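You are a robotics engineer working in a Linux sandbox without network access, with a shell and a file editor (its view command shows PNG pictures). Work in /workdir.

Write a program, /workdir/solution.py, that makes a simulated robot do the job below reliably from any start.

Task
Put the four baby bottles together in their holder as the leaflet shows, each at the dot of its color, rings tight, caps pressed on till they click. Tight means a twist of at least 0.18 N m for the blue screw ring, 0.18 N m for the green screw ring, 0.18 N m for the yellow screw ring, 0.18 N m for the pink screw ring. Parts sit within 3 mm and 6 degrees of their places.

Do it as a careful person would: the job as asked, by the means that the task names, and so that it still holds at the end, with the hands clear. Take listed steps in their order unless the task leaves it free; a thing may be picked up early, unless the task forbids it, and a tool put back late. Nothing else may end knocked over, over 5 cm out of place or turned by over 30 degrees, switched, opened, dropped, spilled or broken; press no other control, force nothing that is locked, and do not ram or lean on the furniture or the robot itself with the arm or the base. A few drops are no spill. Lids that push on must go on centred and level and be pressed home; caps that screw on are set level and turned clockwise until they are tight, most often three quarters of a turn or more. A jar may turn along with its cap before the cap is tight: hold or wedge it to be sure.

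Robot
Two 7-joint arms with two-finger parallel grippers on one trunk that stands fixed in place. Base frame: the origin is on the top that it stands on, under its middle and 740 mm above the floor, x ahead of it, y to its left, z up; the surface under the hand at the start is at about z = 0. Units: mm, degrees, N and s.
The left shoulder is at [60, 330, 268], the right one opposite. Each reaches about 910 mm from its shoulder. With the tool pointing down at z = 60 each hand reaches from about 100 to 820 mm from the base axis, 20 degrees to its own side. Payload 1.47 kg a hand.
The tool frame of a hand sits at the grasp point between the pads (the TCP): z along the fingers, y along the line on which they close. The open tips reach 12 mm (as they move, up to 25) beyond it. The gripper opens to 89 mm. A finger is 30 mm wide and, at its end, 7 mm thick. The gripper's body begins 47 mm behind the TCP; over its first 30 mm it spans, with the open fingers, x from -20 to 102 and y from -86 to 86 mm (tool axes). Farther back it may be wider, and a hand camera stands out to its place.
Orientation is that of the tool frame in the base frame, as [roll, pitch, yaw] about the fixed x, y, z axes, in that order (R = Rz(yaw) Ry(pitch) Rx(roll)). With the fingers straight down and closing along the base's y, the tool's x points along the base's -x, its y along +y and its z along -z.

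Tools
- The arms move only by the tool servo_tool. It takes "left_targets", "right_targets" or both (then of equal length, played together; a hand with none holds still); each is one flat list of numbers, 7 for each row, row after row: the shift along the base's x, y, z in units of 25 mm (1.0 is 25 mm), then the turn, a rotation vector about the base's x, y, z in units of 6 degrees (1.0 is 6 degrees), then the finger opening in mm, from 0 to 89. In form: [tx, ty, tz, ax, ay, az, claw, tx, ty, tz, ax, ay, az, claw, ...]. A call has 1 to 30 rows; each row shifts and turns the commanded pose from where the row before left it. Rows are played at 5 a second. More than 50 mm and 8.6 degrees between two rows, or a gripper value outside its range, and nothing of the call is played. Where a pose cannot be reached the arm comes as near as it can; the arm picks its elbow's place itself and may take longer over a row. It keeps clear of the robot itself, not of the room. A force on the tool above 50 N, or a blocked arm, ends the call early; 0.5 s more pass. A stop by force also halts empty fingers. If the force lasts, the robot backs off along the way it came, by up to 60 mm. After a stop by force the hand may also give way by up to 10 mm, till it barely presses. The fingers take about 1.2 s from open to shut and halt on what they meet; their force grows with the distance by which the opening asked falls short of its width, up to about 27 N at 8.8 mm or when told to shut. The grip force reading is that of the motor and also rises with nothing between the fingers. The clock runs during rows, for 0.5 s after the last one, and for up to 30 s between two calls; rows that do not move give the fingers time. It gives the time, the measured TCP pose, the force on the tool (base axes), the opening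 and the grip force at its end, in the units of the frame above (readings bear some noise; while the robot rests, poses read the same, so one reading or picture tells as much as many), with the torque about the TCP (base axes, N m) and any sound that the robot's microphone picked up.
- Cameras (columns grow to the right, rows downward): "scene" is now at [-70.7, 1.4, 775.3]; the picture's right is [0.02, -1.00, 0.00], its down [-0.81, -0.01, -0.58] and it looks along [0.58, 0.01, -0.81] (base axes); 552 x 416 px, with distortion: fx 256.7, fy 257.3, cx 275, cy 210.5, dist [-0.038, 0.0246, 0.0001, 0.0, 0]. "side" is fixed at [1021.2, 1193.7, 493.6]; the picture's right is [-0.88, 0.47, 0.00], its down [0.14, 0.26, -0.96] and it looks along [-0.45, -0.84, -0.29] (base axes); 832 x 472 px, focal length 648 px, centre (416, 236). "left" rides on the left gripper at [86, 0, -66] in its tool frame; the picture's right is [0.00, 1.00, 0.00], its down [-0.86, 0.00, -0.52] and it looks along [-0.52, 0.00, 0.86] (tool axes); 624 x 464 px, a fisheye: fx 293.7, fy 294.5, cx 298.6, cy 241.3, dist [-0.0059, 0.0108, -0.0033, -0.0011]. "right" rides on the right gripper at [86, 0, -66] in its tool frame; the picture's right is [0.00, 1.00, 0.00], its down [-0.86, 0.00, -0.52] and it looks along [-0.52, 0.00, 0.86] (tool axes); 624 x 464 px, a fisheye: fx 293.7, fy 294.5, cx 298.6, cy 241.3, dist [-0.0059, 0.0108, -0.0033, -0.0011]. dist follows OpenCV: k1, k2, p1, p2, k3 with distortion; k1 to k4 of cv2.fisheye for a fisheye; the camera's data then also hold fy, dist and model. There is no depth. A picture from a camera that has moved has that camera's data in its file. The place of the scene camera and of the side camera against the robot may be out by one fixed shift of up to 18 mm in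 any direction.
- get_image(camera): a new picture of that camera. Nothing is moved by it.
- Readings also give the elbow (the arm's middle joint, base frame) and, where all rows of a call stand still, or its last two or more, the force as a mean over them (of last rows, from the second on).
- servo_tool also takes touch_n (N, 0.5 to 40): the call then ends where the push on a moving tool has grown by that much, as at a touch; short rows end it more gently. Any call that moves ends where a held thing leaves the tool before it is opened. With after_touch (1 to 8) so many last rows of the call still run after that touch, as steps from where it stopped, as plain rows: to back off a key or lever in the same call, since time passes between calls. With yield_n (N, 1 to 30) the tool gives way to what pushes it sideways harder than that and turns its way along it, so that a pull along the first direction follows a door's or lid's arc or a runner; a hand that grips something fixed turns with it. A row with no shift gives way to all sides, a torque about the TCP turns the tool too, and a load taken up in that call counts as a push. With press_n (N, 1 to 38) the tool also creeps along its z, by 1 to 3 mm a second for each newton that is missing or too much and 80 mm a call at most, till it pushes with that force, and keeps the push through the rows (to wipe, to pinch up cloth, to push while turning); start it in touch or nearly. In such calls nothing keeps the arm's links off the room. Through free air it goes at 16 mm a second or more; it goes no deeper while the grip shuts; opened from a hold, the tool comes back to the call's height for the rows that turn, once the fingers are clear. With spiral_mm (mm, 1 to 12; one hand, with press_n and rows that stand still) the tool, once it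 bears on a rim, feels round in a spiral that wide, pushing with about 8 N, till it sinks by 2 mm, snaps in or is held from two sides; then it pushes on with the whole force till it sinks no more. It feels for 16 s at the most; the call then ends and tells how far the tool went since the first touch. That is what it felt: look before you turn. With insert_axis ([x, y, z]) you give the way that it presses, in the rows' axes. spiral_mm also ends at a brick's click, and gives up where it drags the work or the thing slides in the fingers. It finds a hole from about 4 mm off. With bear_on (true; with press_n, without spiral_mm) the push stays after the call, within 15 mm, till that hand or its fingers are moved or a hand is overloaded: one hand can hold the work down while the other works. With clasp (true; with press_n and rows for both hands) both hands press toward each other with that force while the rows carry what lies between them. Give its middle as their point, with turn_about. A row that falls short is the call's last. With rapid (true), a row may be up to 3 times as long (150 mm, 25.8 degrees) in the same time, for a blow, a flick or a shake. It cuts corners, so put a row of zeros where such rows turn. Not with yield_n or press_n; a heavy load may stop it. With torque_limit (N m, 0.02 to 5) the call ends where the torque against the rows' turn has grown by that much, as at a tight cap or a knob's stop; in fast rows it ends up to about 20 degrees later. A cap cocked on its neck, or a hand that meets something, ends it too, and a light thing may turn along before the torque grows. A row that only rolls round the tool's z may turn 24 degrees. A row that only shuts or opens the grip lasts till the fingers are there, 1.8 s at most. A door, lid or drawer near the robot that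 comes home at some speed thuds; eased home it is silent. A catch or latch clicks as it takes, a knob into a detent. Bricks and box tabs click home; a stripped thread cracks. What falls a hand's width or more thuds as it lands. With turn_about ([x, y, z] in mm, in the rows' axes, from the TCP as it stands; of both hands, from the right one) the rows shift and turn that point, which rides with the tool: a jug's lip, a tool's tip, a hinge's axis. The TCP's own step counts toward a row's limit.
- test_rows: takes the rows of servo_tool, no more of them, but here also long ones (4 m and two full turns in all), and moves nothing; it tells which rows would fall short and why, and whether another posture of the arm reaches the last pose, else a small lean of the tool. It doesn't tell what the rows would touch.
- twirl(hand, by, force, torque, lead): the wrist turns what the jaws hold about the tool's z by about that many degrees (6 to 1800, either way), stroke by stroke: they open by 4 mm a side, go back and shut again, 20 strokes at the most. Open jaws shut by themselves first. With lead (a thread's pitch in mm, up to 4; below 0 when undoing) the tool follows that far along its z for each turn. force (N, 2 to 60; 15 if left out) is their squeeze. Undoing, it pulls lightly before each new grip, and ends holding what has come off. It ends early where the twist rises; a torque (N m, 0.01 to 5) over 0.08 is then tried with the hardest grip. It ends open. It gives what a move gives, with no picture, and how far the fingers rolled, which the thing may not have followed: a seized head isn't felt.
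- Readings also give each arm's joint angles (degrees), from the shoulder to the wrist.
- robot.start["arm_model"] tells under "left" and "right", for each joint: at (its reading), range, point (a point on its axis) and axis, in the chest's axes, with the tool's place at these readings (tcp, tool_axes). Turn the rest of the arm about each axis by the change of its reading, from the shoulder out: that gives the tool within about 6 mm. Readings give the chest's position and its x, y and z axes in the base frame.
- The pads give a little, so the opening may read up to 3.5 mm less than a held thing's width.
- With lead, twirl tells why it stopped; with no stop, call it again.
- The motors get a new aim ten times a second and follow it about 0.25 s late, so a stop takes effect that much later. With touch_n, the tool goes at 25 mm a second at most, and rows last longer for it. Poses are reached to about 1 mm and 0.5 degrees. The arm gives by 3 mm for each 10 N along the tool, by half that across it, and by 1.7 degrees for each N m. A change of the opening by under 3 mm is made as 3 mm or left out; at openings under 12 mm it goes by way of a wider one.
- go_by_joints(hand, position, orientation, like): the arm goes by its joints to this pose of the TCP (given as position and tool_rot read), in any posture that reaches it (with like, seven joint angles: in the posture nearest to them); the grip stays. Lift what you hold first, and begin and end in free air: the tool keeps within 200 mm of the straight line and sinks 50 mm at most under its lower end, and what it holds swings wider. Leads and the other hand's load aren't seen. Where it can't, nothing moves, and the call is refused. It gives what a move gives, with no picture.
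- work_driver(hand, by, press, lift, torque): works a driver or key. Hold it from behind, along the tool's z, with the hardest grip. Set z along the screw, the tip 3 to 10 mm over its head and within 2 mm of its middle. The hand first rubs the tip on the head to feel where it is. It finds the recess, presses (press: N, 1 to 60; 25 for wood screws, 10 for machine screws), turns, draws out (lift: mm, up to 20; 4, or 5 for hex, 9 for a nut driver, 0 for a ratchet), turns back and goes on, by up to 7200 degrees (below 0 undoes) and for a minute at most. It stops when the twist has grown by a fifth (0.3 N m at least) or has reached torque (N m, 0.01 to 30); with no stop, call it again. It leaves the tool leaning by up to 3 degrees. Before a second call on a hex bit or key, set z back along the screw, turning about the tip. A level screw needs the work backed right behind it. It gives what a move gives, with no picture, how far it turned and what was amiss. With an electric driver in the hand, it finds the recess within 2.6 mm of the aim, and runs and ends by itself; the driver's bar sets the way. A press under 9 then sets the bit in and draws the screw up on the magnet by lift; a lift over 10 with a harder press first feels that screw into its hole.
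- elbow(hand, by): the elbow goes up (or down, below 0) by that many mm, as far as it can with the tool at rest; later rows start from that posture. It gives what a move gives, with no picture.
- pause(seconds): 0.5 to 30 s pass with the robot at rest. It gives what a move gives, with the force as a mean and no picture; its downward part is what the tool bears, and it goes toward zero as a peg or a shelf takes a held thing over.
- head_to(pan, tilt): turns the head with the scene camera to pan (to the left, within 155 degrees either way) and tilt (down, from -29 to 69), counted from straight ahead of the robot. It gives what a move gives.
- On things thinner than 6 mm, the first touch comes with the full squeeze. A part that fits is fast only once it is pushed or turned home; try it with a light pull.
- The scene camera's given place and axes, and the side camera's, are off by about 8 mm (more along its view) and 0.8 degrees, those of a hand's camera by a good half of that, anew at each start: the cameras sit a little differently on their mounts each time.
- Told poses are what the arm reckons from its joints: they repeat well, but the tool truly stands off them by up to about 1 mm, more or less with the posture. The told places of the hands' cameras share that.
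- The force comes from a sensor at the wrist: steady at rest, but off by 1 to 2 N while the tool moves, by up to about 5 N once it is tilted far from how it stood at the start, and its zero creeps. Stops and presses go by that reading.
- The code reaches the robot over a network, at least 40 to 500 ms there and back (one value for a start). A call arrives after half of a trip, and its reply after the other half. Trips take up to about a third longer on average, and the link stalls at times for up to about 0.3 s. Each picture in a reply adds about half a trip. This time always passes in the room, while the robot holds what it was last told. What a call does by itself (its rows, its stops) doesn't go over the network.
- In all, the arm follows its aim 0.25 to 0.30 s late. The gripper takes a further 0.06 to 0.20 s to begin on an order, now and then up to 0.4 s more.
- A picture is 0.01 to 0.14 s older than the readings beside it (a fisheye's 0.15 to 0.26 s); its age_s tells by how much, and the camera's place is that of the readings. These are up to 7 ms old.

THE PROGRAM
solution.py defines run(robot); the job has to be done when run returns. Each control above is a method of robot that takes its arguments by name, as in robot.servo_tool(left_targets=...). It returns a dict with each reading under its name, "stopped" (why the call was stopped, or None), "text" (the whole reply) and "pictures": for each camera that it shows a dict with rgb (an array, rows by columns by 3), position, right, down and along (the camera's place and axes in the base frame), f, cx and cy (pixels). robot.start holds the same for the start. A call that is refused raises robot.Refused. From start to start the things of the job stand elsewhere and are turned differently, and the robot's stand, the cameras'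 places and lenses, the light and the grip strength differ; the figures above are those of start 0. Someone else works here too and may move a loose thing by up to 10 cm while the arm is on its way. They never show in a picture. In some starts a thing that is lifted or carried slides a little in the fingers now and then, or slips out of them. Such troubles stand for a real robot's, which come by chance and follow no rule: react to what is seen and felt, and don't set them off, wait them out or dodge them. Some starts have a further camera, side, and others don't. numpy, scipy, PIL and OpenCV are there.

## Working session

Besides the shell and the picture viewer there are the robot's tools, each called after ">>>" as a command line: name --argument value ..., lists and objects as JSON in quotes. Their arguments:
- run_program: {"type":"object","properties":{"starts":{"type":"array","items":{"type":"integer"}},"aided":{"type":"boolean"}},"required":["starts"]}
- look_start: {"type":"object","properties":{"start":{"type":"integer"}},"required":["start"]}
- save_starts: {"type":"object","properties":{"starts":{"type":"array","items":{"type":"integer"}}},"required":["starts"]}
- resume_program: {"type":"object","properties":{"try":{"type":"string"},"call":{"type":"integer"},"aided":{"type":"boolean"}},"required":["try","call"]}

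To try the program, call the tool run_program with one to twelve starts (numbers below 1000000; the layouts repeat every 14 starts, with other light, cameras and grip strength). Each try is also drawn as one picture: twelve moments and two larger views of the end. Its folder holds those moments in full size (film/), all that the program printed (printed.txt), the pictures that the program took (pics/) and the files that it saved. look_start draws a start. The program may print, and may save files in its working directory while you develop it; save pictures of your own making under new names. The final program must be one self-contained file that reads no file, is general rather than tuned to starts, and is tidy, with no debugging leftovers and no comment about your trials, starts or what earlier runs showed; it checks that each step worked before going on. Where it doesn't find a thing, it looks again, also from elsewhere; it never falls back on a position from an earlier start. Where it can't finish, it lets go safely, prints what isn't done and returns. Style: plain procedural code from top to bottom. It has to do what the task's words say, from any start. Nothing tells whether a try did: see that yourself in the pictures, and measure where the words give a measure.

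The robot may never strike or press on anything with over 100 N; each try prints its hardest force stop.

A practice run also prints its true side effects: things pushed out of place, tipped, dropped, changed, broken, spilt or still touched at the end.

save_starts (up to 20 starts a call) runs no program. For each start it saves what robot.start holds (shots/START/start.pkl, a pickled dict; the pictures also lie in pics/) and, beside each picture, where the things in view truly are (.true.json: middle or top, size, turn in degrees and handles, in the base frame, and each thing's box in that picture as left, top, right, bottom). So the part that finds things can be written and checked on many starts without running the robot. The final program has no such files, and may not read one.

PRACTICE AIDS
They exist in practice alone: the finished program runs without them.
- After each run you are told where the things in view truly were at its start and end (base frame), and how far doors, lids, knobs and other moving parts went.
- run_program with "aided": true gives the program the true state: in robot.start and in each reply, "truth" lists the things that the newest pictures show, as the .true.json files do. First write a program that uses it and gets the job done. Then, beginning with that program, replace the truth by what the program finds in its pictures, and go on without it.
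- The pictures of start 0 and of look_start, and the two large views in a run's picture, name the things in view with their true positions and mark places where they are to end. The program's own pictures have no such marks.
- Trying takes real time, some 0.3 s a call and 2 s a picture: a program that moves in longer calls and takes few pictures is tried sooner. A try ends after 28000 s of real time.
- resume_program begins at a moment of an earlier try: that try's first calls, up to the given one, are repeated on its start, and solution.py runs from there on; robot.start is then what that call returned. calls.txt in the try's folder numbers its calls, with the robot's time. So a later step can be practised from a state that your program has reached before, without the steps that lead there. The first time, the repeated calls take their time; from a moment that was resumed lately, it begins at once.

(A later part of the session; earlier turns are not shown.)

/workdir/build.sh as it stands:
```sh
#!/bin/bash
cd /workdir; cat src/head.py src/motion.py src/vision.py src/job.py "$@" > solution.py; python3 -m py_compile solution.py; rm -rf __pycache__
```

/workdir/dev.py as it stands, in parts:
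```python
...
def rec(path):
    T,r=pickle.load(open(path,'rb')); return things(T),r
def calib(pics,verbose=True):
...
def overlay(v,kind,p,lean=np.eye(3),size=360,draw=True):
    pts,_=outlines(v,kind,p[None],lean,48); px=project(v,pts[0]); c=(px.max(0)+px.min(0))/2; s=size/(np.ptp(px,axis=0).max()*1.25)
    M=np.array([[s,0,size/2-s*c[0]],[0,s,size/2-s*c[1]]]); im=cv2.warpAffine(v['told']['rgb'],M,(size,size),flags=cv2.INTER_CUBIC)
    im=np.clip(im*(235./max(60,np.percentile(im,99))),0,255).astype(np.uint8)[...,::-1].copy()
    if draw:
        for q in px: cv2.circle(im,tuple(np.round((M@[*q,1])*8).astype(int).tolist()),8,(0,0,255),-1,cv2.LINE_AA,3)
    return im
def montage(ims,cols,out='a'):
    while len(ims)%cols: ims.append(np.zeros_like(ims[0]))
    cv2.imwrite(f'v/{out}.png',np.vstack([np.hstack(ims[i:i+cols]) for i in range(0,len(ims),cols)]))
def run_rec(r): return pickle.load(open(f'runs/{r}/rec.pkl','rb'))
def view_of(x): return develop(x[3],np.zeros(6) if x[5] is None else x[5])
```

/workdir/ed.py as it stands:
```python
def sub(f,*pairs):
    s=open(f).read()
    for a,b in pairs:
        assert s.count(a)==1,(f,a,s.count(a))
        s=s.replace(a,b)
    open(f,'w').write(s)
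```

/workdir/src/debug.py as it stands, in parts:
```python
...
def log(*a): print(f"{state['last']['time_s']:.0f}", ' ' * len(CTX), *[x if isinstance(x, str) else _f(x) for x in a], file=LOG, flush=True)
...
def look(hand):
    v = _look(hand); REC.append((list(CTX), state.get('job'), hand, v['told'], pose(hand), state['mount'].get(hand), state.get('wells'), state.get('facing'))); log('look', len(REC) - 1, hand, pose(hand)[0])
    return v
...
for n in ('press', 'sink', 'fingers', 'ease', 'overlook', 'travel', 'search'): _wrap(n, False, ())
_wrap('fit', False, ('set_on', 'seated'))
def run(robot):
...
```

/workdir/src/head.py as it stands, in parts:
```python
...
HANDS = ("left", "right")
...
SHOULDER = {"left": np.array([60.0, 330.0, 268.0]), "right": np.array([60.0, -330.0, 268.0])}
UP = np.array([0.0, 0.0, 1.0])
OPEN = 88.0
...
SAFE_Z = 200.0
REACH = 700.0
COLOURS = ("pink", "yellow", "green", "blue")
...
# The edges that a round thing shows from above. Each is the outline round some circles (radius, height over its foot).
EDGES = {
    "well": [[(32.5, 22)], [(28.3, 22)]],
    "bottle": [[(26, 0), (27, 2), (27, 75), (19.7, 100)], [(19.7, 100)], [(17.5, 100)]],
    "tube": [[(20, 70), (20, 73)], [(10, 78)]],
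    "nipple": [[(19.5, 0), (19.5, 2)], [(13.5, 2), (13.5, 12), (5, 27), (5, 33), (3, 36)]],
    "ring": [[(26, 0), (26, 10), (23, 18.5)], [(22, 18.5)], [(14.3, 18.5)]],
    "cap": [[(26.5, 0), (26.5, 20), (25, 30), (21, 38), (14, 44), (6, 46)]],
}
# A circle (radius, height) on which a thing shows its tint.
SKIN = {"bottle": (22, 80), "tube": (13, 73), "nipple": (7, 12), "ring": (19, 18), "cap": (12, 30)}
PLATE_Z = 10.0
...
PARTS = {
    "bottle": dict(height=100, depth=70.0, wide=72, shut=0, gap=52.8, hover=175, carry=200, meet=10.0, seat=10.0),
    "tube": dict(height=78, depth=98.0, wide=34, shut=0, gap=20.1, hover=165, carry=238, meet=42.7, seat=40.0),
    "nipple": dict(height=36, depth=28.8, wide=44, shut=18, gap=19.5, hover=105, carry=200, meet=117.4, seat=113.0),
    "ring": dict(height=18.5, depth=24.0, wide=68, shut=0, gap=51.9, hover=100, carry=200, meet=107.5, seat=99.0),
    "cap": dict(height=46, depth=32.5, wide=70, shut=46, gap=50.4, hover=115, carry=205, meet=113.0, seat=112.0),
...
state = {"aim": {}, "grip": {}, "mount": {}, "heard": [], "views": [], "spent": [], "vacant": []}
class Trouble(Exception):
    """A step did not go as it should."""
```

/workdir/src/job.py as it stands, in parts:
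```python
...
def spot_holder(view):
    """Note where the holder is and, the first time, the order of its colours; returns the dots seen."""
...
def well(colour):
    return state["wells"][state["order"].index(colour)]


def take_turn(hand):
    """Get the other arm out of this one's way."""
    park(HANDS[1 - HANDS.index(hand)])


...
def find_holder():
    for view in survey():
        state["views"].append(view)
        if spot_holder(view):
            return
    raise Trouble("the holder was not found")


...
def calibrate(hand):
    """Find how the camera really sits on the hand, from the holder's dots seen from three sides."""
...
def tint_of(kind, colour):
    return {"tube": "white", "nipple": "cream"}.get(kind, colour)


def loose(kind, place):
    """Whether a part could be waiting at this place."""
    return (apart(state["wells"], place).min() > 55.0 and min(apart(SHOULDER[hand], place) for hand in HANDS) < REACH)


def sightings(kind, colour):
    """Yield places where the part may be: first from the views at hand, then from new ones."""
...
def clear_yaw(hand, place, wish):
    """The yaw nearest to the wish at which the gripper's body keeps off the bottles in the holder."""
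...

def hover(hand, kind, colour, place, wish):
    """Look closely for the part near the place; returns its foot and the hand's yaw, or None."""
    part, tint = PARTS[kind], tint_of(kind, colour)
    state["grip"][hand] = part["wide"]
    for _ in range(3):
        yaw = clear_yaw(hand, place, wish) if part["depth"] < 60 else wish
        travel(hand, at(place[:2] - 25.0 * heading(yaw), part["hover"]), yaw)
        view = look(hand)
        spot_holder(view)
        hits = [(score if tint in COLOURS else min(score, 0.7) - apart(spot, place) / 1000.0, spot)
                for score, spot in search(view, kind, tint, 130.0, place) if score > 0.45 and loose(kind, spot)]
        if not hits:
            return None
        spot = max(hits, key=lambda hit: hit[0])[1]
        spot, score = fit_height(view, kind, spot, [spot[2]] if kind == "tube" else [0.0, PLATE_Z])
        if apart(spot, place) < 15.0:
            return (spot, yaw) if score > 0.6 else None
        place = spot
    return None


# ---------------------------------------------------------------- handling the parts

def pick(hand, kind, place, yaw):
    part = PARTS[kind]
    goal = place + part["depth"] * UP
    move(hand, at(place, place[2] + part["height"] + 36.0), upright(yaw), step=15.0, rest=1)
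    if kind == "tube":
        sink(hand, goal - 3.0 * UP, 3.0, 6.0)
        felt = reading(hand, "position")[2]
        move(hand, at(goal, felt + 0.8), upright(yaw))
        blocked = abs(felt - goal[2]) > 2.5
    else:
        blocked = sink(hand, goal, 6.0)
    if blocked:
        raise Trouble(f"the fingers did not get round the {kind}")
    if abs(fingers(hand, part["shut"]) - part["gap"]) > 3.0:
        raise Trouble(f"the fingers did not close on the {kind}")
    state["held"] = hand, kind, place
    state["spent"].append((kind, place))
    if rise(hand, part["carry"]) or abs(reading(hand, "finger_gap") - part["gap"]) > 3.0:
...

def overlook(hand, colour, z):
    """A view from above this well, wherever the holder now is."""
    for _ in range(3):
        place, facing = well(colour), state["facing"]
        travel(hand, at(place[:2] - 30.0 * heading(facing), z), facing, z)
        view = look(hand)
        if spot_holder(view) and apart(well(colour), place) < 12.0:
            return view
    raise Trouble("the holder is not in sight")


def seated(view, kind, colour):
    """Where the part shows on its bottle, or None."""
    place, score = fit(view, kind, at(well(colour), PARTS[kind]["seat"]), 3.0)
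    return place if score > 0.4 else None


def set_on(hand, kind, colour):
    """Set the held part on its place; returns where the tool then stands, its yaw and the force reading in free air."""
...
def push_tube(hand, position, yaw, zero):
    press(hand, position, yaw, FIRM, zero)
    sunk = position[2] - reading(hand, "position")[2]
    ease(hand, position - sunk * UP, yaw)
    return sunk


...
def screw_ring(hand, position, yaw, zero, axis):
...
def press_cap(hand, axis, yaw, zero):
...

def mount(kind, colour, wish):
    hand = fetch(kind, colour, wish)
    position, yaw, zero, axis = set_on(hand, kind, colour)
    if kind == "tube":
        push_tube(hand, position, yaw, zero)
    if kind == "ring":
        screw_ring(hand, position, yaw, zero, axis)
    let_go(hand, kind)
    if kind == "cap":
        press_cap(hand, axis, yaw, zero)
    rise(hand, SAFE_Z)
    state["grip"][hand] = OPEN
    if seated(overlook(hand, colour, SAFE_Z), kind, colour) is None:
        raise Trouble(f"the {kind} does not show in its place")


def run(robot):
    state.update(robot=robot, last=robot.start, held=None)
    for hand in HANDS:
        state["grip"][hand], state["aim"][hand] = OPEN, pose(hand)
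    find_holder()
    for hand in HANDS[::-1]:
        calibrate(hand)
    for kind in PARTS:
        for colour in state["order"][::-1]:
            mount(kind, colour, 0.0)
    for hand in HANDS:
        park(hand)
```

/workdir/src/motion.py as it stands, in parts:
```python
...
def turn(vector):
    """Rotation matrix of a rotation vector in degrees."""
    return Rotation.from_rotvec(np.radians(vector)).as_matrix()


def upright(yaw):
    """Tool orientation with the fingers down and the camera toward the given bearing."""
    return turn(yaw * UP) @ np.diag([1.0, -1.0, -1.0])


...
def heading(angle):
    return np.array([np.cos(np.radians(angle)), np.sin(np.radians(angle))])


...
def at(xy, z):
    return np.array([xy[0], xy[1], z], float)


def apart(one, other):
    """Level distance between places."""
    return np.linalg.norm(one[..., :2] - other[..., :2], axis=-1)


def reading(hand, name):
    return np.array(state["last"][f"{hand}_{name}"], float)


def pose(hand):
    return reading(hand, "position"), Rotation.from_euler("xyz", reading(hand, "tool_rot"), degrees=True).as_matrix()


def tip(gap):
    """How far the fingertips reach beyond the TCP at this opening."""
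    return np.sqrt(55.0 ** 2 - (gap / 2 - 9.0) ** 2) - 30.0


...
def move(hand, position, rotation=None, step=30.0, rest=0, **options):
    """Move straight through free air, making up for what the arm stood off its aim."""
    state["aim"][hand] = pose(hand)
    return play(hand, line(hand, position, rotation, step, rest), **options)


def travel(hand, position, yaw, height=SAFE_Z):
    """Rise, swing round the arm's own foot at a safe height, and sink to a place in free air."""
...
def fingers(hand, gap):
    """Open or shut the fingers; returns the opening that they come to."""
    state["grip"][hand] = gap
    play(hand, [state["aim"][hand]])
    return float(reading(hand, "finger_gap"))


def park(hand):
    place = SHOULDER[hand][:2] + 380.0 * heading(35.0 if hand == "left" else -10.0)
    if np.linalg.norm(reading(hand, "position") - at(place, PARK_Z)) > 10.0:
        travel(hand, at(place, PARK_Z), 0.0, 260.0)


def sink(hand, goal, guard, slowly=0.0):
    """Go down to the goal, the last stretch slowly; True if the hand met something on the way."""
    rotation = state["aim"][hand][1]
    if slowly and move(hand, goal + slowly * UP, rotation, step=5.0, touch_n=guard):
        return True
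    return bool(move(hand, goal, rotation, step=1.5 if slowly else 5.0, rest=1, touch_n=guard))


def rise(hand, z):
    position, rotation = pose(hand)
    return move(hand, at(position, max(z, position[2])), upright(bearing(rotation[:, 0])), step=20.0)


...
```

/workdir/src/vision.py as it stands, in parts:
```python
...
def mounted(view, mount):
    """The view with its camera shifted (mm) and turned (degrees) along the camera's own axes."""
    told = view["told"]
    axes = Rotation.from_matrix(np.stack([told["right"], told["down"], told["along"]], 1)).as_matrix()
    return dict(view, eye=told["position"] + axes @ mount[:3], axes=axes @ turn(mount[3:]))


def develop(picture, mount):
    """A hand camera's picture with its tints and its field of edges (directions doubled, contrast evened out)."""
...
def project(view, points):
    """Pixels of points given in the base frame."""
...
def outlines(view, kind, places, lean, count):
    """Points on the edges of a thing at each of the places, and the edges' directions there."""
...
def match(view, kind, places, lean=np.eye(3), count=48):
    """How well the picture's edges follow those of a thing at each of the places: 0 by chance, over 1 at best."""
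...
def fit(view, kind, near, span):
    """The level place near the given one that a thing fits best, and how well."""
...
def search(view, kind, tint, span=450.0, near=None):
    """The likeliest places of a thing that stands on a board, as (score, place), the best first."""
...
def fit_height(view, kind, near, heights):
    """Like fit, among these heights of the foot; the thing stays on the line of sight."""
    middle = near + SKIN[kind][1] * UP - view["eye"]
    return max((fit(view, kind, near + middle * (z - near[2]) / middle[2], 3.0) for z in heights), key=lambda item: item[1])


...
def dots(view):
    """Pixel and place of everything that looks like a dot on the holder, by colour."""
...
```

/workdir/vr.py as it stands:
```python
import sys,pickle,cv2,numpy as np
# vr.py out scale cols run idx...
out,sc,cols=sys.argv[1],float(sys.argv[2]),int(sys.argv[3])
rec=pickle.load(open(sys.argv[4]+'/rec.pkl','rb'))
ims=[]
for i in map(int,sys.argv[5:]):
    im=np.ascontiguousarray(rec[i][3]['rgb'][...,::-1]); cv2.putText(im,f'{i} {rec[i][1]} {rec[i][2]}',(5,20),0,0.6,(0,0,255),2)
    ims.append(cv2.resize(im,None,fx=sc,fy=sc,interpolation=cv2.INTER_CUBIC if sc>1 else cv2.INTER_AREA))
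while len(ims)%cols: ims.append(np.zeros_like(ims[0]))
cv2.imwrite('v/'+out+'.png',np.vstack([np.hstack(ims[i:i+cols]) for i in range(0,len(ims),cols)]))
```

View /workdir/v/a.png

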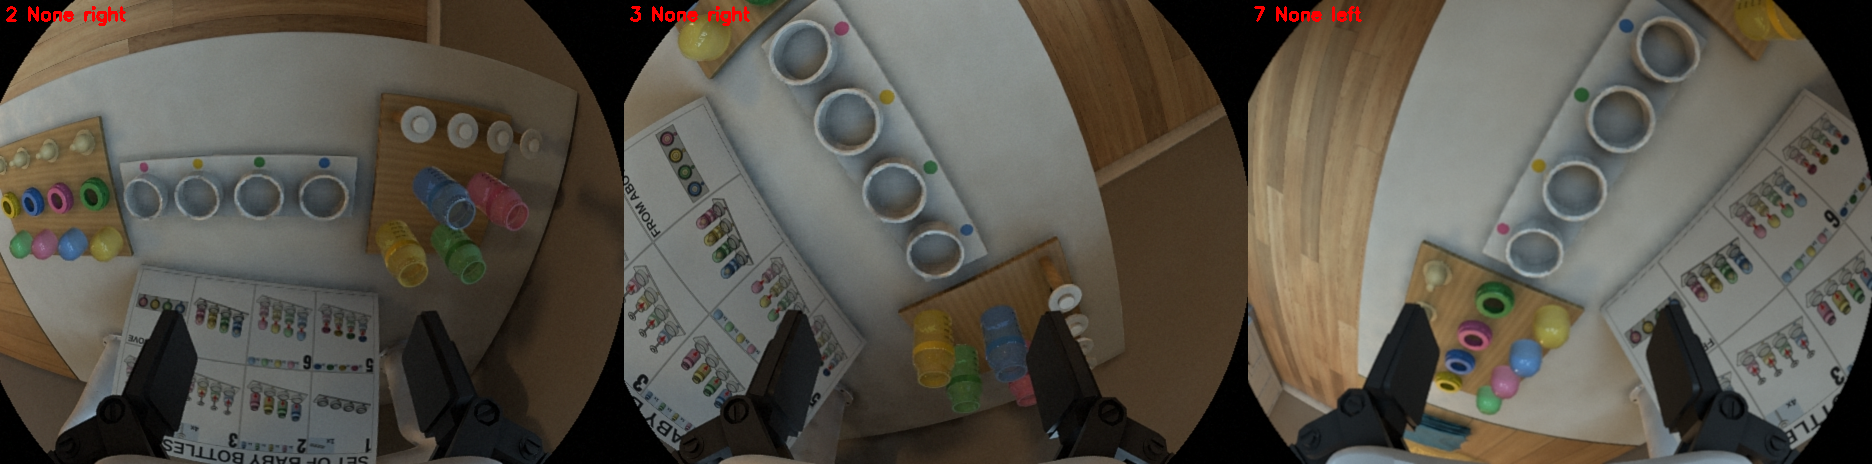

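```bash
cd /workdir; cat > t4.py <<'E'
from dev import *
ims=[]
for r,i,c in (('018_start3',11,5),('019_start3',9,3)):
    R=run_rec(r); calib([x[3] for x in R[c:c+3]]); calib([x[3] for x in R[c+3:c+6]])
    v=view_of(R[i]); print(R[i][4][0],v['told']['position'],v['told'].get('age_s'))
    for col,t in (('blue',(463,-282)),('yellow',(379,-237)),('green',(378,-329)),('pink',(462,-374))):
        p,s=fit(v,'bottle',at(t,10),6); print(col,p-at(t,10),s)
        if col=='blue': ims+=[overlay(v,'bottle',p,size=450),overlay(v,'bottle',p,size=450,draw=False)]
    print(dots(v))
montage(ims,4)
E
python3 t4.py
```

```text
cal [ -0.04  -2.55  -1.99   0.21  -0.15  -0.09 489.07  -1.68  88.51] 12 rms 0.18
cal [  2.51  -1.98  -0.69  -0.28  -0.09  -0.13 491.49  -1.65  88.72] 12 rms 0.22
[ 432.  -279.8  175.3] [ 518.6 -280.4  240.9] 0.225
blue [-1.2  2.   0. ] 0.859847305382348
yellow [-3.4  1.   0. ] 0.8633931547445511
green [-3.8  0.   0. ] 0.7822169962649164
pink [-2.2 -0.4  0. ] 1.0678599387964107
{'pink': [], 'yellow': [(array([ 16.15, 159.22]), array([491.72,  44.9 ,  10.  ]))], 'green': [(array([ 61.42, 149.42]), array([489.25, -41.27,  10.  ]))], 'blue': [(array([126.65, 138.99]), array([ 486.96, -127.33,   10.  ]))]}
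cal [  0.33  -2.53  -2.14   0.21  -0.23  -0.14 489.36  -1.52  88.53] 12 rms 0.14
cal [  2.24  -2.1   -0.89  -0.31  -0.    -0.09 491.47  -1.89  88.68] 12 rms 0.18
[ 432.4 -279.3  174.7] [ 518.7 -278.9  241.1] 0.241
blue [-3.  -0.4  0. ] 0.8590645503160508
yellow [-3.6  0.4  0. ] 0.8668591998594608
green [-2.6 -1.4  0. ] 0.7602195781234813
pink [-2.  -1.2  0. ] 1.0430205250743476
{'pink': [], 'yellow': [(array([ 14.22, 158.51]), array([491.44,  45.66,  10.  ]))], 'green': [(array([ 59.89, 148.93]), array([489.18, -40.97,  10.  ]))], 'blue': [(array([125.61, 139.02]), array([ 486.98, -127.29,   10.  ]))]}
```

View /workdir/v/a.png

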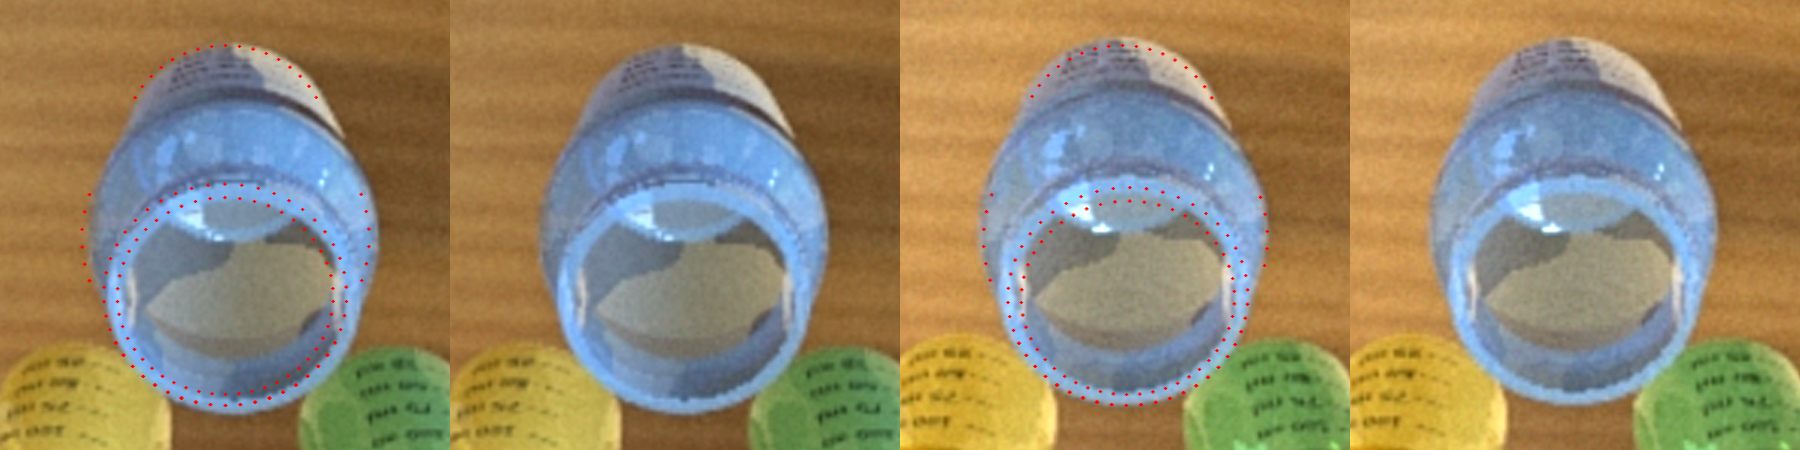

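```bash
cd /workdir; cat > opt.py <<'E'
from dev import *
import copy
def old_instances():
    out={}
    for s in (4,5):
        T,R=rec(f'runs/017_start{s}/rec.pkl'); Q={h:calib([r[2] for r in R if r[0]=='cal' and r[1]==h],False) for h in HANDS}
        for tag,h,pic,(P,_),g in R:
            v=develop(pic,Q[h][0]); H=Q[h][1]
            L=[(k[0],p) for k,ps in T.items() if k!='holder' for p in ps]
            if tag=='cal': L=[('well',at(H[:2]-41.6*heading(H[2]-90)+k*heading(H[2]),10)) for k in (-129,-43,43,129)]
            for k,p in L:
                if (k==tag or tag=='cal' or k in('ring','cap','nipple') and tag in('ring','cap','nipple')) and apart(p,P)<110:
                    u=project(v,outlines(v,k,p[None],np.eye(3),16)[0][0])
                    if u[:,1].min()>5 and u[:,1].max()<300: out.setdefault(k,[]).append([v,p])
    return out
def optimise(kind,inst,start,fixed,rounds=4,span=1.5):
    EDGES[kind]=[[list(map(float,c)) for c in e] for e in start]
    for it in range(rounds):
        for x in inst: x[1]=fit(x[0],kind,x[1],3)[0]
        tot=lambda: np.mean([match(v,kind,p[None])[0] for v,p in inst])
        for i,e in enumerate(EDGES[kind]):
            for j,c in enumerate(e):
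                for a in (0,1):
                    if (i,j,a) in fixed: continue
                    c0=c[a]; ds=np.arange(-3,4)*span/3*(1+a)/(1+it//2); sc=[]
                    for d in ds: c[a]=c0+d; sc.append(tot()-1e-4*abs(d))
                    c[a]=round(float(c0+ds[np.argmax(sc)]),1)
    print(kind,len(inst),round(tot(),3),[[tuple(c) for c in e] for e in EDGES[kind]])
    E=EDGES[kind]; per=[]
    for e in E: EDGES[kind]=[e]; per.append(round(float(tot()),2))
    EDGES[kind]=E; print('   per edge',per)
if __name__=='__main__':
    I=old_instances()
    for r,i in (('018_start3',11),('019_start3',9)):
        v=view_of(run_rec(r)[i]); I['bottle']+=[[v,at(t,10)] for t in ((461,-282),(377,-237),(460,-374))]
    optimise('bottle',I['bottle'],[[(26,0),(27,3),(27,75),(21,100)],[(21,100)],[(18,100)]],{(0,0,1),(1,0,1),(2,0,1),(0,3,1)})
    optimise('well',I['well'],EDGES['well'],{(0,0,1),(1,0,1)})
    optimise('tube',I['tube'],[[(20,71),(20,73)],[(10,78)]],{(1,0,1),(0,1,1)})
    optimise('nipple',I['nipple'],[[(19.5,0),(19.5,2)],[(14.5,2),(14,12),(10,19),(5,27),(5,33),(3,36)]],{(0,0,1),(1,5,1)})
    optimise('ring',I['ring'],[[(26,0),(26,10),(23,18.5)],[(23,18.5)],[(14.3,18.5)]],{(0,0,1),(1,0,1),(2,0,1)})
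    optimise('cap',I['cap'],EDGES['cap'],{(0,0,1),(0,5,1)})
    montage([overlay(*[I[k][j][0],k,I[k][j][1]],size=300) for j in (0,-1) for k in I],6)
E
time python3 opt.py
```

```text
bottle 24 1.536 [[(27.5, 0.0), (28.0, 2.0), (27.8, 72.5), (20.8, 100.0)], [(20.8, 100.0)], [(17.5, 100.0)]]
   per edge [1.72, 1.47, 1.42]
well 24 1.568 [[(33.0, 22.0)], [(27.6, 22.0)]]
   per edge [1.42, 1.72]
tube 8 1.565 [[(20.8, 74.0), (20.8, 73.0)], [(9.8, 78.0)]]
   per edge [1.68, 1.46]
nipple 12 1.431 [[(20.0, 0.0), (20.8, 2.0)], [(14.5, 2.0), (14.2, 13.0), (10.0, 19.0), (5.0, 27.0), (5.5, 33.0), (3.2, 36.0)]]
   per edge [1.46, 1.4]
ring 12 1.543 [[(26.5, 0.0), (27.0, 9.0), (23.8, 18.5)], [(24.2, 18.5)], [(14.6, 18.5)]]
   per edge [1.58, 1.25, 1.8]
cap 9 1.365 [[(26.5, 0.0), (27.0, 19.0), (25.0, 30.0), (21.0, 38.0), (15.5, 44.0), (6.0, 46.0)]]
   per edge [1.37]
real	0m10.568s
user	0m10.104s
sys	0m0.610s
```

View /workdir/v/a.png

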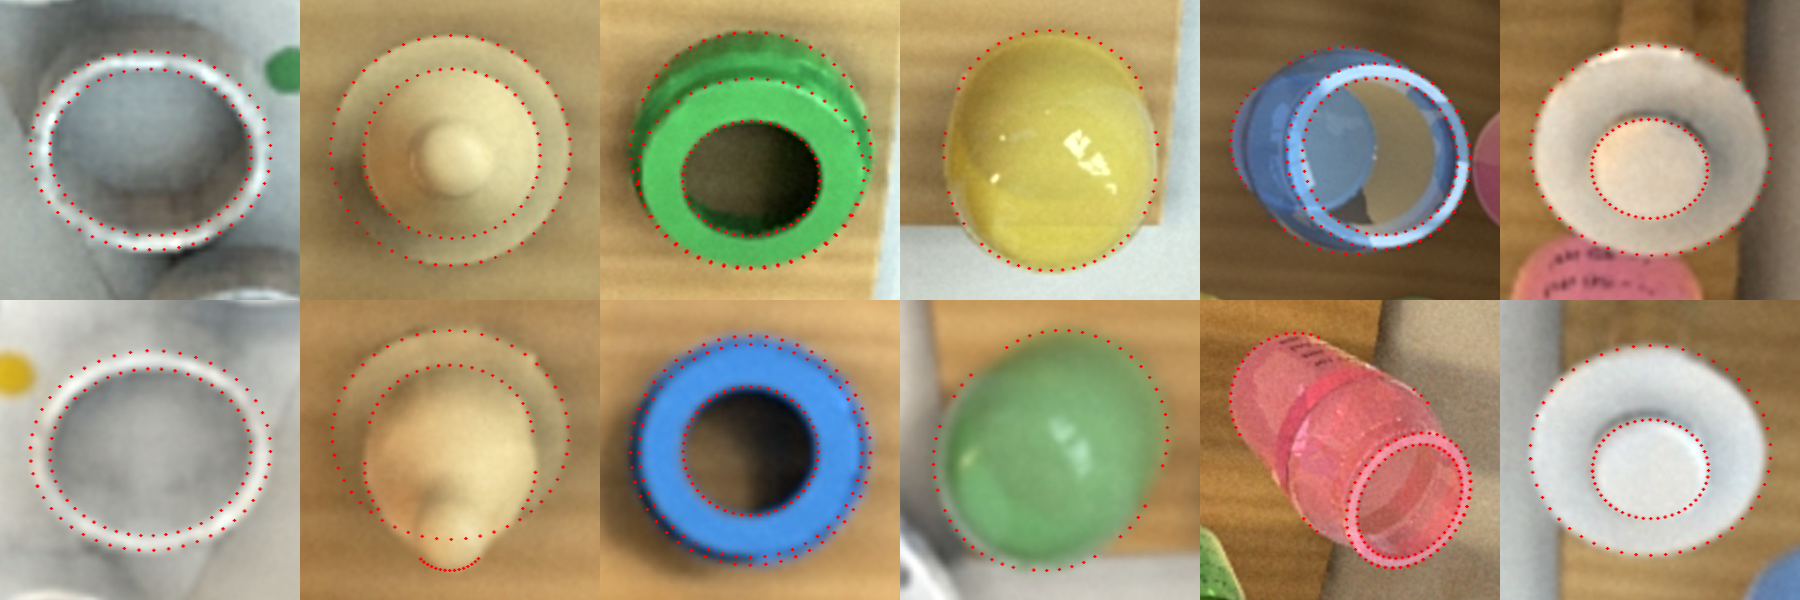

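```bash
cd /workdir; python3 - <<'E'
from ed import sub
s=open('src/head.py').read()
a=s.index('EDGES = {'); b=s.index('# A circle (radius')
s=s[:a]+'''EDGES = {
    "well": [[(33.0, 22)], [(27.6, 22)]],
    "bottle": [[(27.3, 0), (27.7, 2), (27.6, 73), (20.7, 100)], [(20.7, 100)], [(17.5, 100)]],
    "tube": [[(20.6, 72.5), (20.6, 73.5)], [(9.9, 78)]],
    "nipple": [[(20, 0), (20.6, 2)], [(14.5, 2), (14.2, 13), (10, 19), (5, 27), (5.5, 33), (3.2, 36)]],
    "ring": [[(26.5, 0), (26.8, 9), (23.8, 18.5)], [(24, 18.5)], [(14.6, 18.5)]],
    "cap": [[(26.5, 0), (26.8, 19), (25, 30), (21, 38), (15.5, 44), (6, 46)]],
}
'''+s[b:]
open('src/head.py','w').write(s)
s=open('src/job.py').read()
a=s.index('def hover('); b=s.index('def overlook(')
s=s[:a]+'''def hover(hand, kind, colour, place, wish):
    """Look for the part near the place, then once more from just above it; returns its foot, or None."""
    part, tint = PARTS[kind], tint_of(kind, colour)
    state["grip"][hand] = part["wide"]
    for _ in range(4):
        yaw = clear_yaw(hand, place, wish) if part["depth"] < 60 else wish
        travel(hand, at(place[:2] - 20.0 * heading(yaw), part["hover"]), yaw)
        view = look(hand)
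        spot_holder(view)
        hits = [(score if tint in COLOURS else min(score, 0.8) - apart(spot, place) / 1000.0, spot)
                for score, spot in search(view, kind, tint, 130.0, place) if score > 0.55 and loose(kind, spot)]
        if not hits:
            return None
        spot = max(hits, key=lambda hit: hit[0])[1]
        spot = fit_height(view, kind, spot, [spot[2]] if kind == "tube" else [0.0, PLATE_Z])[0]
        if apart(spot, place) < 15.0:
            move(hand, spot + (part["height"] + tip(part["wide"]) + 12.0) * UP, upright(yaw), step=10.0, rest=1, touch_n=6.0)
            closer, score = fit(look(hand), kind, spot, 3.0)
            if score > 0.6:
                return closer
        place = spot
    return None


# ---------------------------------------------------------------- handling the parts

def pick(hand, kind, place):
    part = PARTS[kind]
    goal = place + part["depth"] * UP
    state["held"] = hand, kind, None
    if kind == "tube":
        sink(hand, goal - 3.0 * UP, 3.0, 7.0)
        felt = reading(hand, "position")[2]
        move(hand, at(goal, felt + 0.8))
        blocked = abs(felt - goal[2]) > 2.5
    else:
        blocked = sink(hand, goal, 6.0)
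    if blocked:
        raise Trouble(f"the fingers did not get round the {kind}")
    if abs(fingers(hand, part["shut"]) - part["gap"]) > 3.0:
        raise Trouble(f"the fingers did not close on the {kind}")
    state["held"] = hand, kind, place
    rise(hand, part["carry"])
    if not holding():
        raise Trouble(f"the {kind} slipped out")
    state["spent"].append((kind, place))


def holding():
    if not state["held"] or state["held"][2] is None:
        return False
    hand, kind, _ = state["held"]
    return reading(hand, "finger_gap") > PARTS[kind]["gap"] - (0.8 if kind == "nipple" else 3.0)


def let_go(hand, kind):
    part = PARTS[kind]
    fingers(hand, min(part["wide"], part["gap"] + 14.0))
    state["held"] = hand, kind, None


def withdraw():
    """After trouble: rise with what is still held, else open and rise."""
    if state["held"]:
        hand, kind, _ = state["held"]
        state["aim"][hand] = pose(hand)
        if not holding():
            fingers(hand, PARTS[kind]["wide"])
            state["held"] = None
        rise(hand, PARTS[kind]["carry"])


def fetch(kind, colour, wish):
    """Find the part and take it up with a hand that reaches its well."""
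    for place in itertools.islice(sightings(kind, colour), 6):
        hand = min(HANDS, key=lambda h: (max(apart(SHOULDER[h], place), apart(SHOULDER[h], well(colour))) > REACH,
                                         apart(SHOULDER[h], place)))
        take_turn(hand)
        seen = hover(hand, kind, colour, place, wish)
        if seen is not None:
            return pick(hand, kind, seen)
        state["spent"].append((kind, place))
    raise Trouble(f"the {kind} was not found")


'''+s[b:]
a=s.index('def mount(')
s=s[:a]+'''def mount(kind, colour, wish):
    if not holding():
        fetch(kind, colour, wish)
    hand = state["held"][0]
    position, yaw, zero, axis = set_on(hand, kind, colour)
    if kind == "tube":
        push_tube(hand, position, yaw, zero)
    if kind == "ring":
        screw_ring(hand, position, yaw, zero, axis)
    let_go(hand, kind)
    if kind == "cap":
        press_cap(hand, axis, yaw, zero)
    rise(hand, SAFE_Z)
    state["grip"][hand] = OPEN
    if seated(overlook(hand, colour, SAFE_Z), kind, colour) is None:
        raise Trouble(f"the {kind} does not show in its place")
    state["held"] = None


def run(robot):
    state.update(robot=robot, last=robot.start, held=None)
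    for hand in HANDS:
        state["grip"][hand], state["aim"][hand] = OPEN, pose(hand)
    find_holder()
    for hand in HANDS[::-1]:
        calibrate(hand)
    for kind in PARTS:
        for colour in state["order"][::-1]:
            for wish in (0.0, 0.0, 40.0):
                try:
                    mount(kind, colour, wish)
                    break
                except Trouble:
                    withdraw()
            else:
                return
    for hand in HANDS:
        park(hand)
'''
open('src/job.py','w').write(s)
sub('src/debug.py',("('set_on', 'seated')","('set_on', 'seated', 'hover')"))
E
./build.sh src/debug.py
```

```text
(no output)
```

>>> run_program --starts '[3]'

```text
start 3: the program ran to its end; ended at 96 s after 47 calls; force stops 0; side effects: baby bottle blue is still touched; picture: runs/020_start3/film.png
truly, at the start (base frame, mm): bottle holder middle [456.0, -1.0, 16.0], turned 89.0 degrees; blue baby bottle middle [463.0, -282.0, 60.0], turned 89.0 degrees; vent tube middle [554.0, -391.0, 52.0], turned 89.0 degrees; rubber nipple middle [546.0, 226.0, 28.0], turned 90.0 degrees; green baby bottle middle [378.0, -329.0, 60.0], turned 89.0 degrees; vent tube middle [554.0, -335.0, 52.0], turned 89.0 degrees; rubber nipple middle [546.0, 310.0, 28.0], turned 90.0 degrees; yellow baby bottle middle [379.0, -237.0, 60.0], turned 89.0 degrees; vent tube middle [555.0, -279.0, 52.0], turned 89.0 degrees; rubber nipple middle [546.0, 394.0, 28.0], turned 90.0 degrees; pink baby bottle middle [462.0, -374.0, 60.0], turned 89.0 degrees; vent tube middle [555.0, -223.0, 52.0], turned 89.0 degrees; rubber nipple middle [546.0, 478.0, 28.0], turned 90.0 degrees; blue screw ring middle [462.0, 394.0, 19.0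], turned 90.0 degrees; blue bottle cap middle [376.0, 310.0, 33.0], turned 90.0 degrees; green screw ring middle [462.0, 226.0, 19.0], turned 90.0 degrees
truly, at the end (base frame, mm): bottle holder middle [457.0, -1.0, 16.0], turned 89.0 degrees; blue baby bottle middle [448.0, -128.0, 181.0], turned 89.0 degrees; vent tube middle [554.0, -391.0, 52.0], turned 89.0 degrees; rubber nipple middle [546.0, 226.0, 28.0], turned 90.0 degrees; green baby bottle middle [378.0, -329.0, 60.0], turned 89.0 degrees; vent tube middle [554.0, -335.0, 52.0], turned 89.0 degrees; rubber nipple middle [546.0, 310.0, 28.0], turned 90.0 degrees; yellow baby bottle middle [379.0, -237.0, 60.0], turned 89.0 degrees; vent tube middle [555.0, -279.0, 52.0], turned 89.0 degrees; rubber nipple middle [546.0, 394.0, 28.0], turned 90.0 degrees; pink baby bottle middle [462.0, -374.0, 60.0], turned 89.0 degrees; vent tube middle [555.0, -223.0, 52.0], turned 89.0 degrees; rubber nipple middle [546.0, 478.0, 28.0], turned 90.0 degrees; blue screw ring middle [462.0, 394.0, 19.0], turned 90.0 degrees; blue bottle cap middle [376.0, 310.0, 33.0], turned 90.0 degrees; green screw ring middle [462.0, 226.0, 19.0], turned 90.0 degrees
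```

```bash
cd /workdir; cat > lg.sh <<'E'
#!/bin/bash
sed 's/({\.\.} /(/; s/stopped in row [0-9]* ([a-z]* hand): //; s/the force on the tool changed by as much as was asked/TOUCH/; s/^\([0-9]*\) */\1 /; s/\[-\?180.0,/[180,/' runs/$1/log.txt | cut -c1-${2:-200}
E
./lg.sh 020_start3 | sed -n 12,70p;  python3 vr.py a 1 3 runs/020_start3 10 12 13
```

```text
49 >mount (bottle blue 0.00)
54 >hover (right bottle blue [457.5,-280.1,10.0] 0.00)
57 look 9 right [437.4,-279.9,174.6]
57 <fit_height (bottle [460.9,-282.0,10.0] (0.00 10.00)) ([460.9,-282.0,10.0] 1.43)
60 look 10 right [461.1,-282.1,140.6]
60 <fit (bottle [460.9,-282.0,10.0] 3.00) ([459.9,-281.4,10.0] 1.46)
60 <hover [459.9,-281.4,10.0]
60 >pick (right bottle [459.9,-281.4,10.0])
64 .sink [459.9,-281.0,79.4] [180,0.4,0.0] F [-0.2,0.0,-0.3] Mz 0.00 g 72.00 0.10  
66 .fingers [459.9,-280.9,79.5] [180,0.4,0.0] F [-0.1,-0.1,-0.1] Mz 0.01 g 52.80 26.80  
68 >set_on (right bottle blue)
70 look 11 right [414.6,-125.3,199.9]
70 <fit_held (right bottle) ([1.1,0.6,67.3] 0.56 1.09)
70 <fit (well [445.1,-128.6,10.0] 3.00) ([444.7,-128.6,10.0] 1.79)
76 .sink [443.1,-128.4,97.4] [-179.9,-0.1,-1.1] F [-0.1,0.0,-0.6] Mz 0.00 g 52.80 27.30 TOUCH 
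76 !set_on the bottle met something 20 mm over its place
76 !mount the bottle met something 20 mm over its place
78 >mount (bottle blue 0.00)
78 >set_on (right bottle blue)
79 look 12 right [415.1,-128.0,200.5]
79 <fit_held (right bottle) ([0.8,0.4,67.8] 0.59 1.09)
79 <fit (well [445.8,-128.5,10.0] 3.00) ([445.2,-128.5,10.0] 1.88)
85 .sink [443.9,-128.1,96.7] [-179.9,-0.1,-1.1] F [-0.4,-0.2,-0.5] Mz 0.01 g 52.80 27.40 TOUCH 
85 !set_on the bottle met something 19 mm over its place
85 !mount the bottle met something 19 mm over its place
86 >mount (bottle blue 40.00)
86 >set_on (right bottle blue)
88 look 13 right [416.0,-128.5,198.7]
88 <fit_held (right bottle) ([0.7,1.0,67.9] 0.69 1.12)
88 <fit (well [446.2,-128.8,10.0] 3.00) ([445.8,-128.8,10.0] 1.85)
94 .sink [444.5,-128.0,97.9] [-179.9,0.0,-1.1] F [-0.3,-0.3,-0.6] Mz 0.01 g 52.80 27.50 TOUCH 
94 !set_on the bottle met something 20 mm over its place
94 !mount the bottle met something 20 mm over its place
96 mounts [0.6,-2.7,-1.7,0.2,-0.3,-0.2] [1.7,-2.8,-0.9,-0.4,0.0,-0.1]
```

View /workdir/v/a.png

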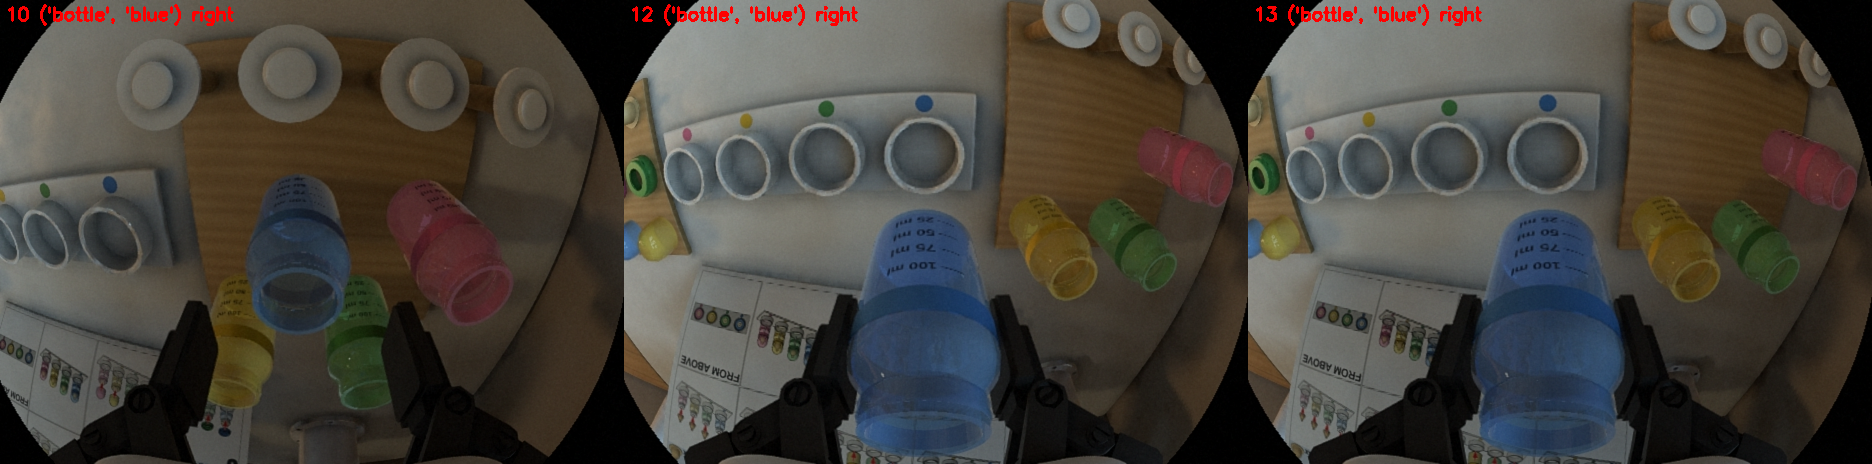

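```bash
cd /workdir; cat >> dev.py <<'E'
def fit3(v,kind,p):
    p=fit_height(v,kind,p,p[2]+np.arange(-8,9,2.))[0]
    r=minimize(lambda q:-match(v,kind,q[None])[0],p,method='Nelder-Mead',options={'initial_simplex':p+np.vstack([np.zeros(3),np.eye(3)*.7]),'xatol':.02,'fatol':1e-4})
    return r.x,-r.fun
E
cat > t5.py <<'E'
from dev import *
def calib2(recs,free,order=COLOURS):
    state['order']=order; seen=[]
    for x in recs:
        v=develop(x[3],np.zeros(6)); v['tcp']=x[4][0]; seen+=[(v,k,px) for k,(px,_) in spot_holder(v).items()]
    def vw(v,g):
        v=mounted(v,g[:6]); T=turn([g[9],g[10],0]); return dict(v,eye=v['tcp']+T@(v['eye']-v['tcp']),axes=T@v['axes'],told=dict(v['told'],f=v['told']['f']*(1+g[11]/100),fy=v['told']['fy']*(1+g[11]/100),cx=v['told']['cx']+g[12],cy=v['told']['cy']+g[13]))
    def res(g):
        P=at(g[6:8],10)-np.outer(np.arange(4),at(86*heading(g[8]+90),0))
        return np.concatenate([*[project(vw(v,g),P[k])-px for v,k,px in seen],g[:3]*.05,g[3:6]*.4,g[9:]*np.where(free,[.5,.5,.2,.1,.1],1e3)])
    r=least_squares(res,np.r_[np.zeros(6),state['wells'][0][:2]+[42,0],state['facing'],np.zeros(5)])
    print(free,r.x,'rms',r.fun[:-11].std().round(3)); return r.x,vw
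for run,c in (('020_start3',3),('020_start3',6)):
  R=run_rec(run)
  for free in ([0,0,0,0,0],[1,1,0,0,0],[0,0,1,0,0],[0,0,1,1,1],[1,1,1,1,1]):
    g,vw=calib2(R[c:c+3],free)
    if c==3:
        o=[]
        for i,k,p in ((9,'bottle',[461,-282,10]),(10,'bottle',[461,-282,10]),(11,'well',[445,-128,10])):
            v=develop(R[i][3],np.zeros(6)); v['tcp']=R[i][4][0]; v=vw(v,g); o+=[fit(v,k,np.array(p,float),4)[0][:2],fit3(v,k,np.array(p,float))[0][2].round(1)]
        print('     ',*o)
E
python3 t5.py
```

```text
[0, 0, 0, 0, 0] [  0.81  -2.76  -1.67   0.18  -0.32  -0.14 492.49 127.43  -1.51   0.    -0.    -0.     0.     0.  ] rms 0.216Traceback (most recent call last):
  File "/workdir/t5.py", line 20, in <module>
    v=develop(R[i][3],np.zeros(6)); v['tcp']=R[i][4][0]; v=vw(v,g); o+=[fit(v,k,np.array(p,float),4)[0][:2],fit3(v,k,np.array(p,float))[0][2].round(1)]
                                                                                                            ~~~~^^^^^^^^^^^^^^^^^^^^^^^
  File "/workdir/dev.py", line 28, in fit3
    p=fit_height(v,kind,p,p[2]+np.arange(-8,9,2.))[0]
      ~~~~~~~~~~^^^^^^^^^^^^^^^^^^^^^^^^^^^^^^^^^^
  File "<string>", line 131, in fit_height
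KeyError: 'well'
```

```bash
cd /workdir; echo "SKIN['well']=(30,22)" >> dev.py; python3 t5.py
```

```text
[0, 0, 0, 0, 0] [  0.81  -2.76  -1.67   0.18  -0.32  -0.14 492.49 127.43  -1.51   0.    -0.    -0.     0.     0.  ] rms 0.216
      [ 461. -282.] 10.8 [ 460.  -281.6] 10.9 [ 444.6 -128.6] 10.0
[1, 1, 0, 0, 0] [ -1.24  -3.65  -1.79   0.03   0.02   0.08 493.55 128.91  -1.52   0.36  -0.25  -0.     0.     0.  ] rms 0.184
      [ 461.8 -280.4] 10.7 [ 460.8 -280. ] 10.7 [ 445.6 -127. ] 9.8
[0, 0, 1, 0, 0] [  0.4   -3.22   2.36   0.08  -0.25  -0.1  492.62 127.5   -1.55   0.    -0.    -1.4    0.    -0.  ] rms 0.144
      [ 461.2 -281.8] 9.2 [ 460.6 -281.2] 9.3 [ 444.6 -128.4] 9.5
[0, 0, 1, 1, 1] [  0.41  -3.24   2.39   0.12  -0.23  -0.09 492.64 127.49  -1.56   0.    -0.    -1.41   0.11  -0.19] rms 0.143
      [ 461.2 -281.8] 9.3 [ 460.8 -281.2] 9.3 [ 444.6 -128.4] 9.5
[1, 1, 1, 1, 1] [ -0.41  -3.66   1.77   0.06  -0.1    0.   493.17 128.11  -1.56   0.15  -0.13  -1.22   0.11  -0.26] rms 0.139
      [ 461.6 -281.2] 9.5 [ 461.  -280.6] 9.4 [ 445.  -127.8] 9.5
[0, 0, 0, 0, 0] [  1.66  -2.91  -0.99  -0.44   0.04  -0.15 494.42 127.09  -1.25  -0.     0.    -0.    -0.     0.  ] rms 0.249
[1, 1, 0, 0, 0] [  4.19  -2.46  -0.79  -0.35  -0.37  -0.44 493.95 125.18  -1.22  -0.46   0.1   -0.    -0.     0.  ] rms 0.219
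[0, 0, 1, 0, 0] [  1.99  -3.26   2.04  -0.52  -0.02  -0.16 494.41 127.03  -1.24  -0.     0.    -1.06  -0.     0.  ] rms 0.215
[0, 0, 1, 1, 1] [  1.62  -3.19   1.84  -0.6   -0.28  -0.3  494.2  127.1   -1.11  -0.     0.    -0.99  -1.79   0.48] rms 0.198
[1, 1, 1, 1, 1] [  2.98  -2.5    1.89  -0.5   -0.39  -0.41 493.57 126.11  -1.13  -0.24   0.16  -0.94  -1.17   0.58] rms 0.19
```

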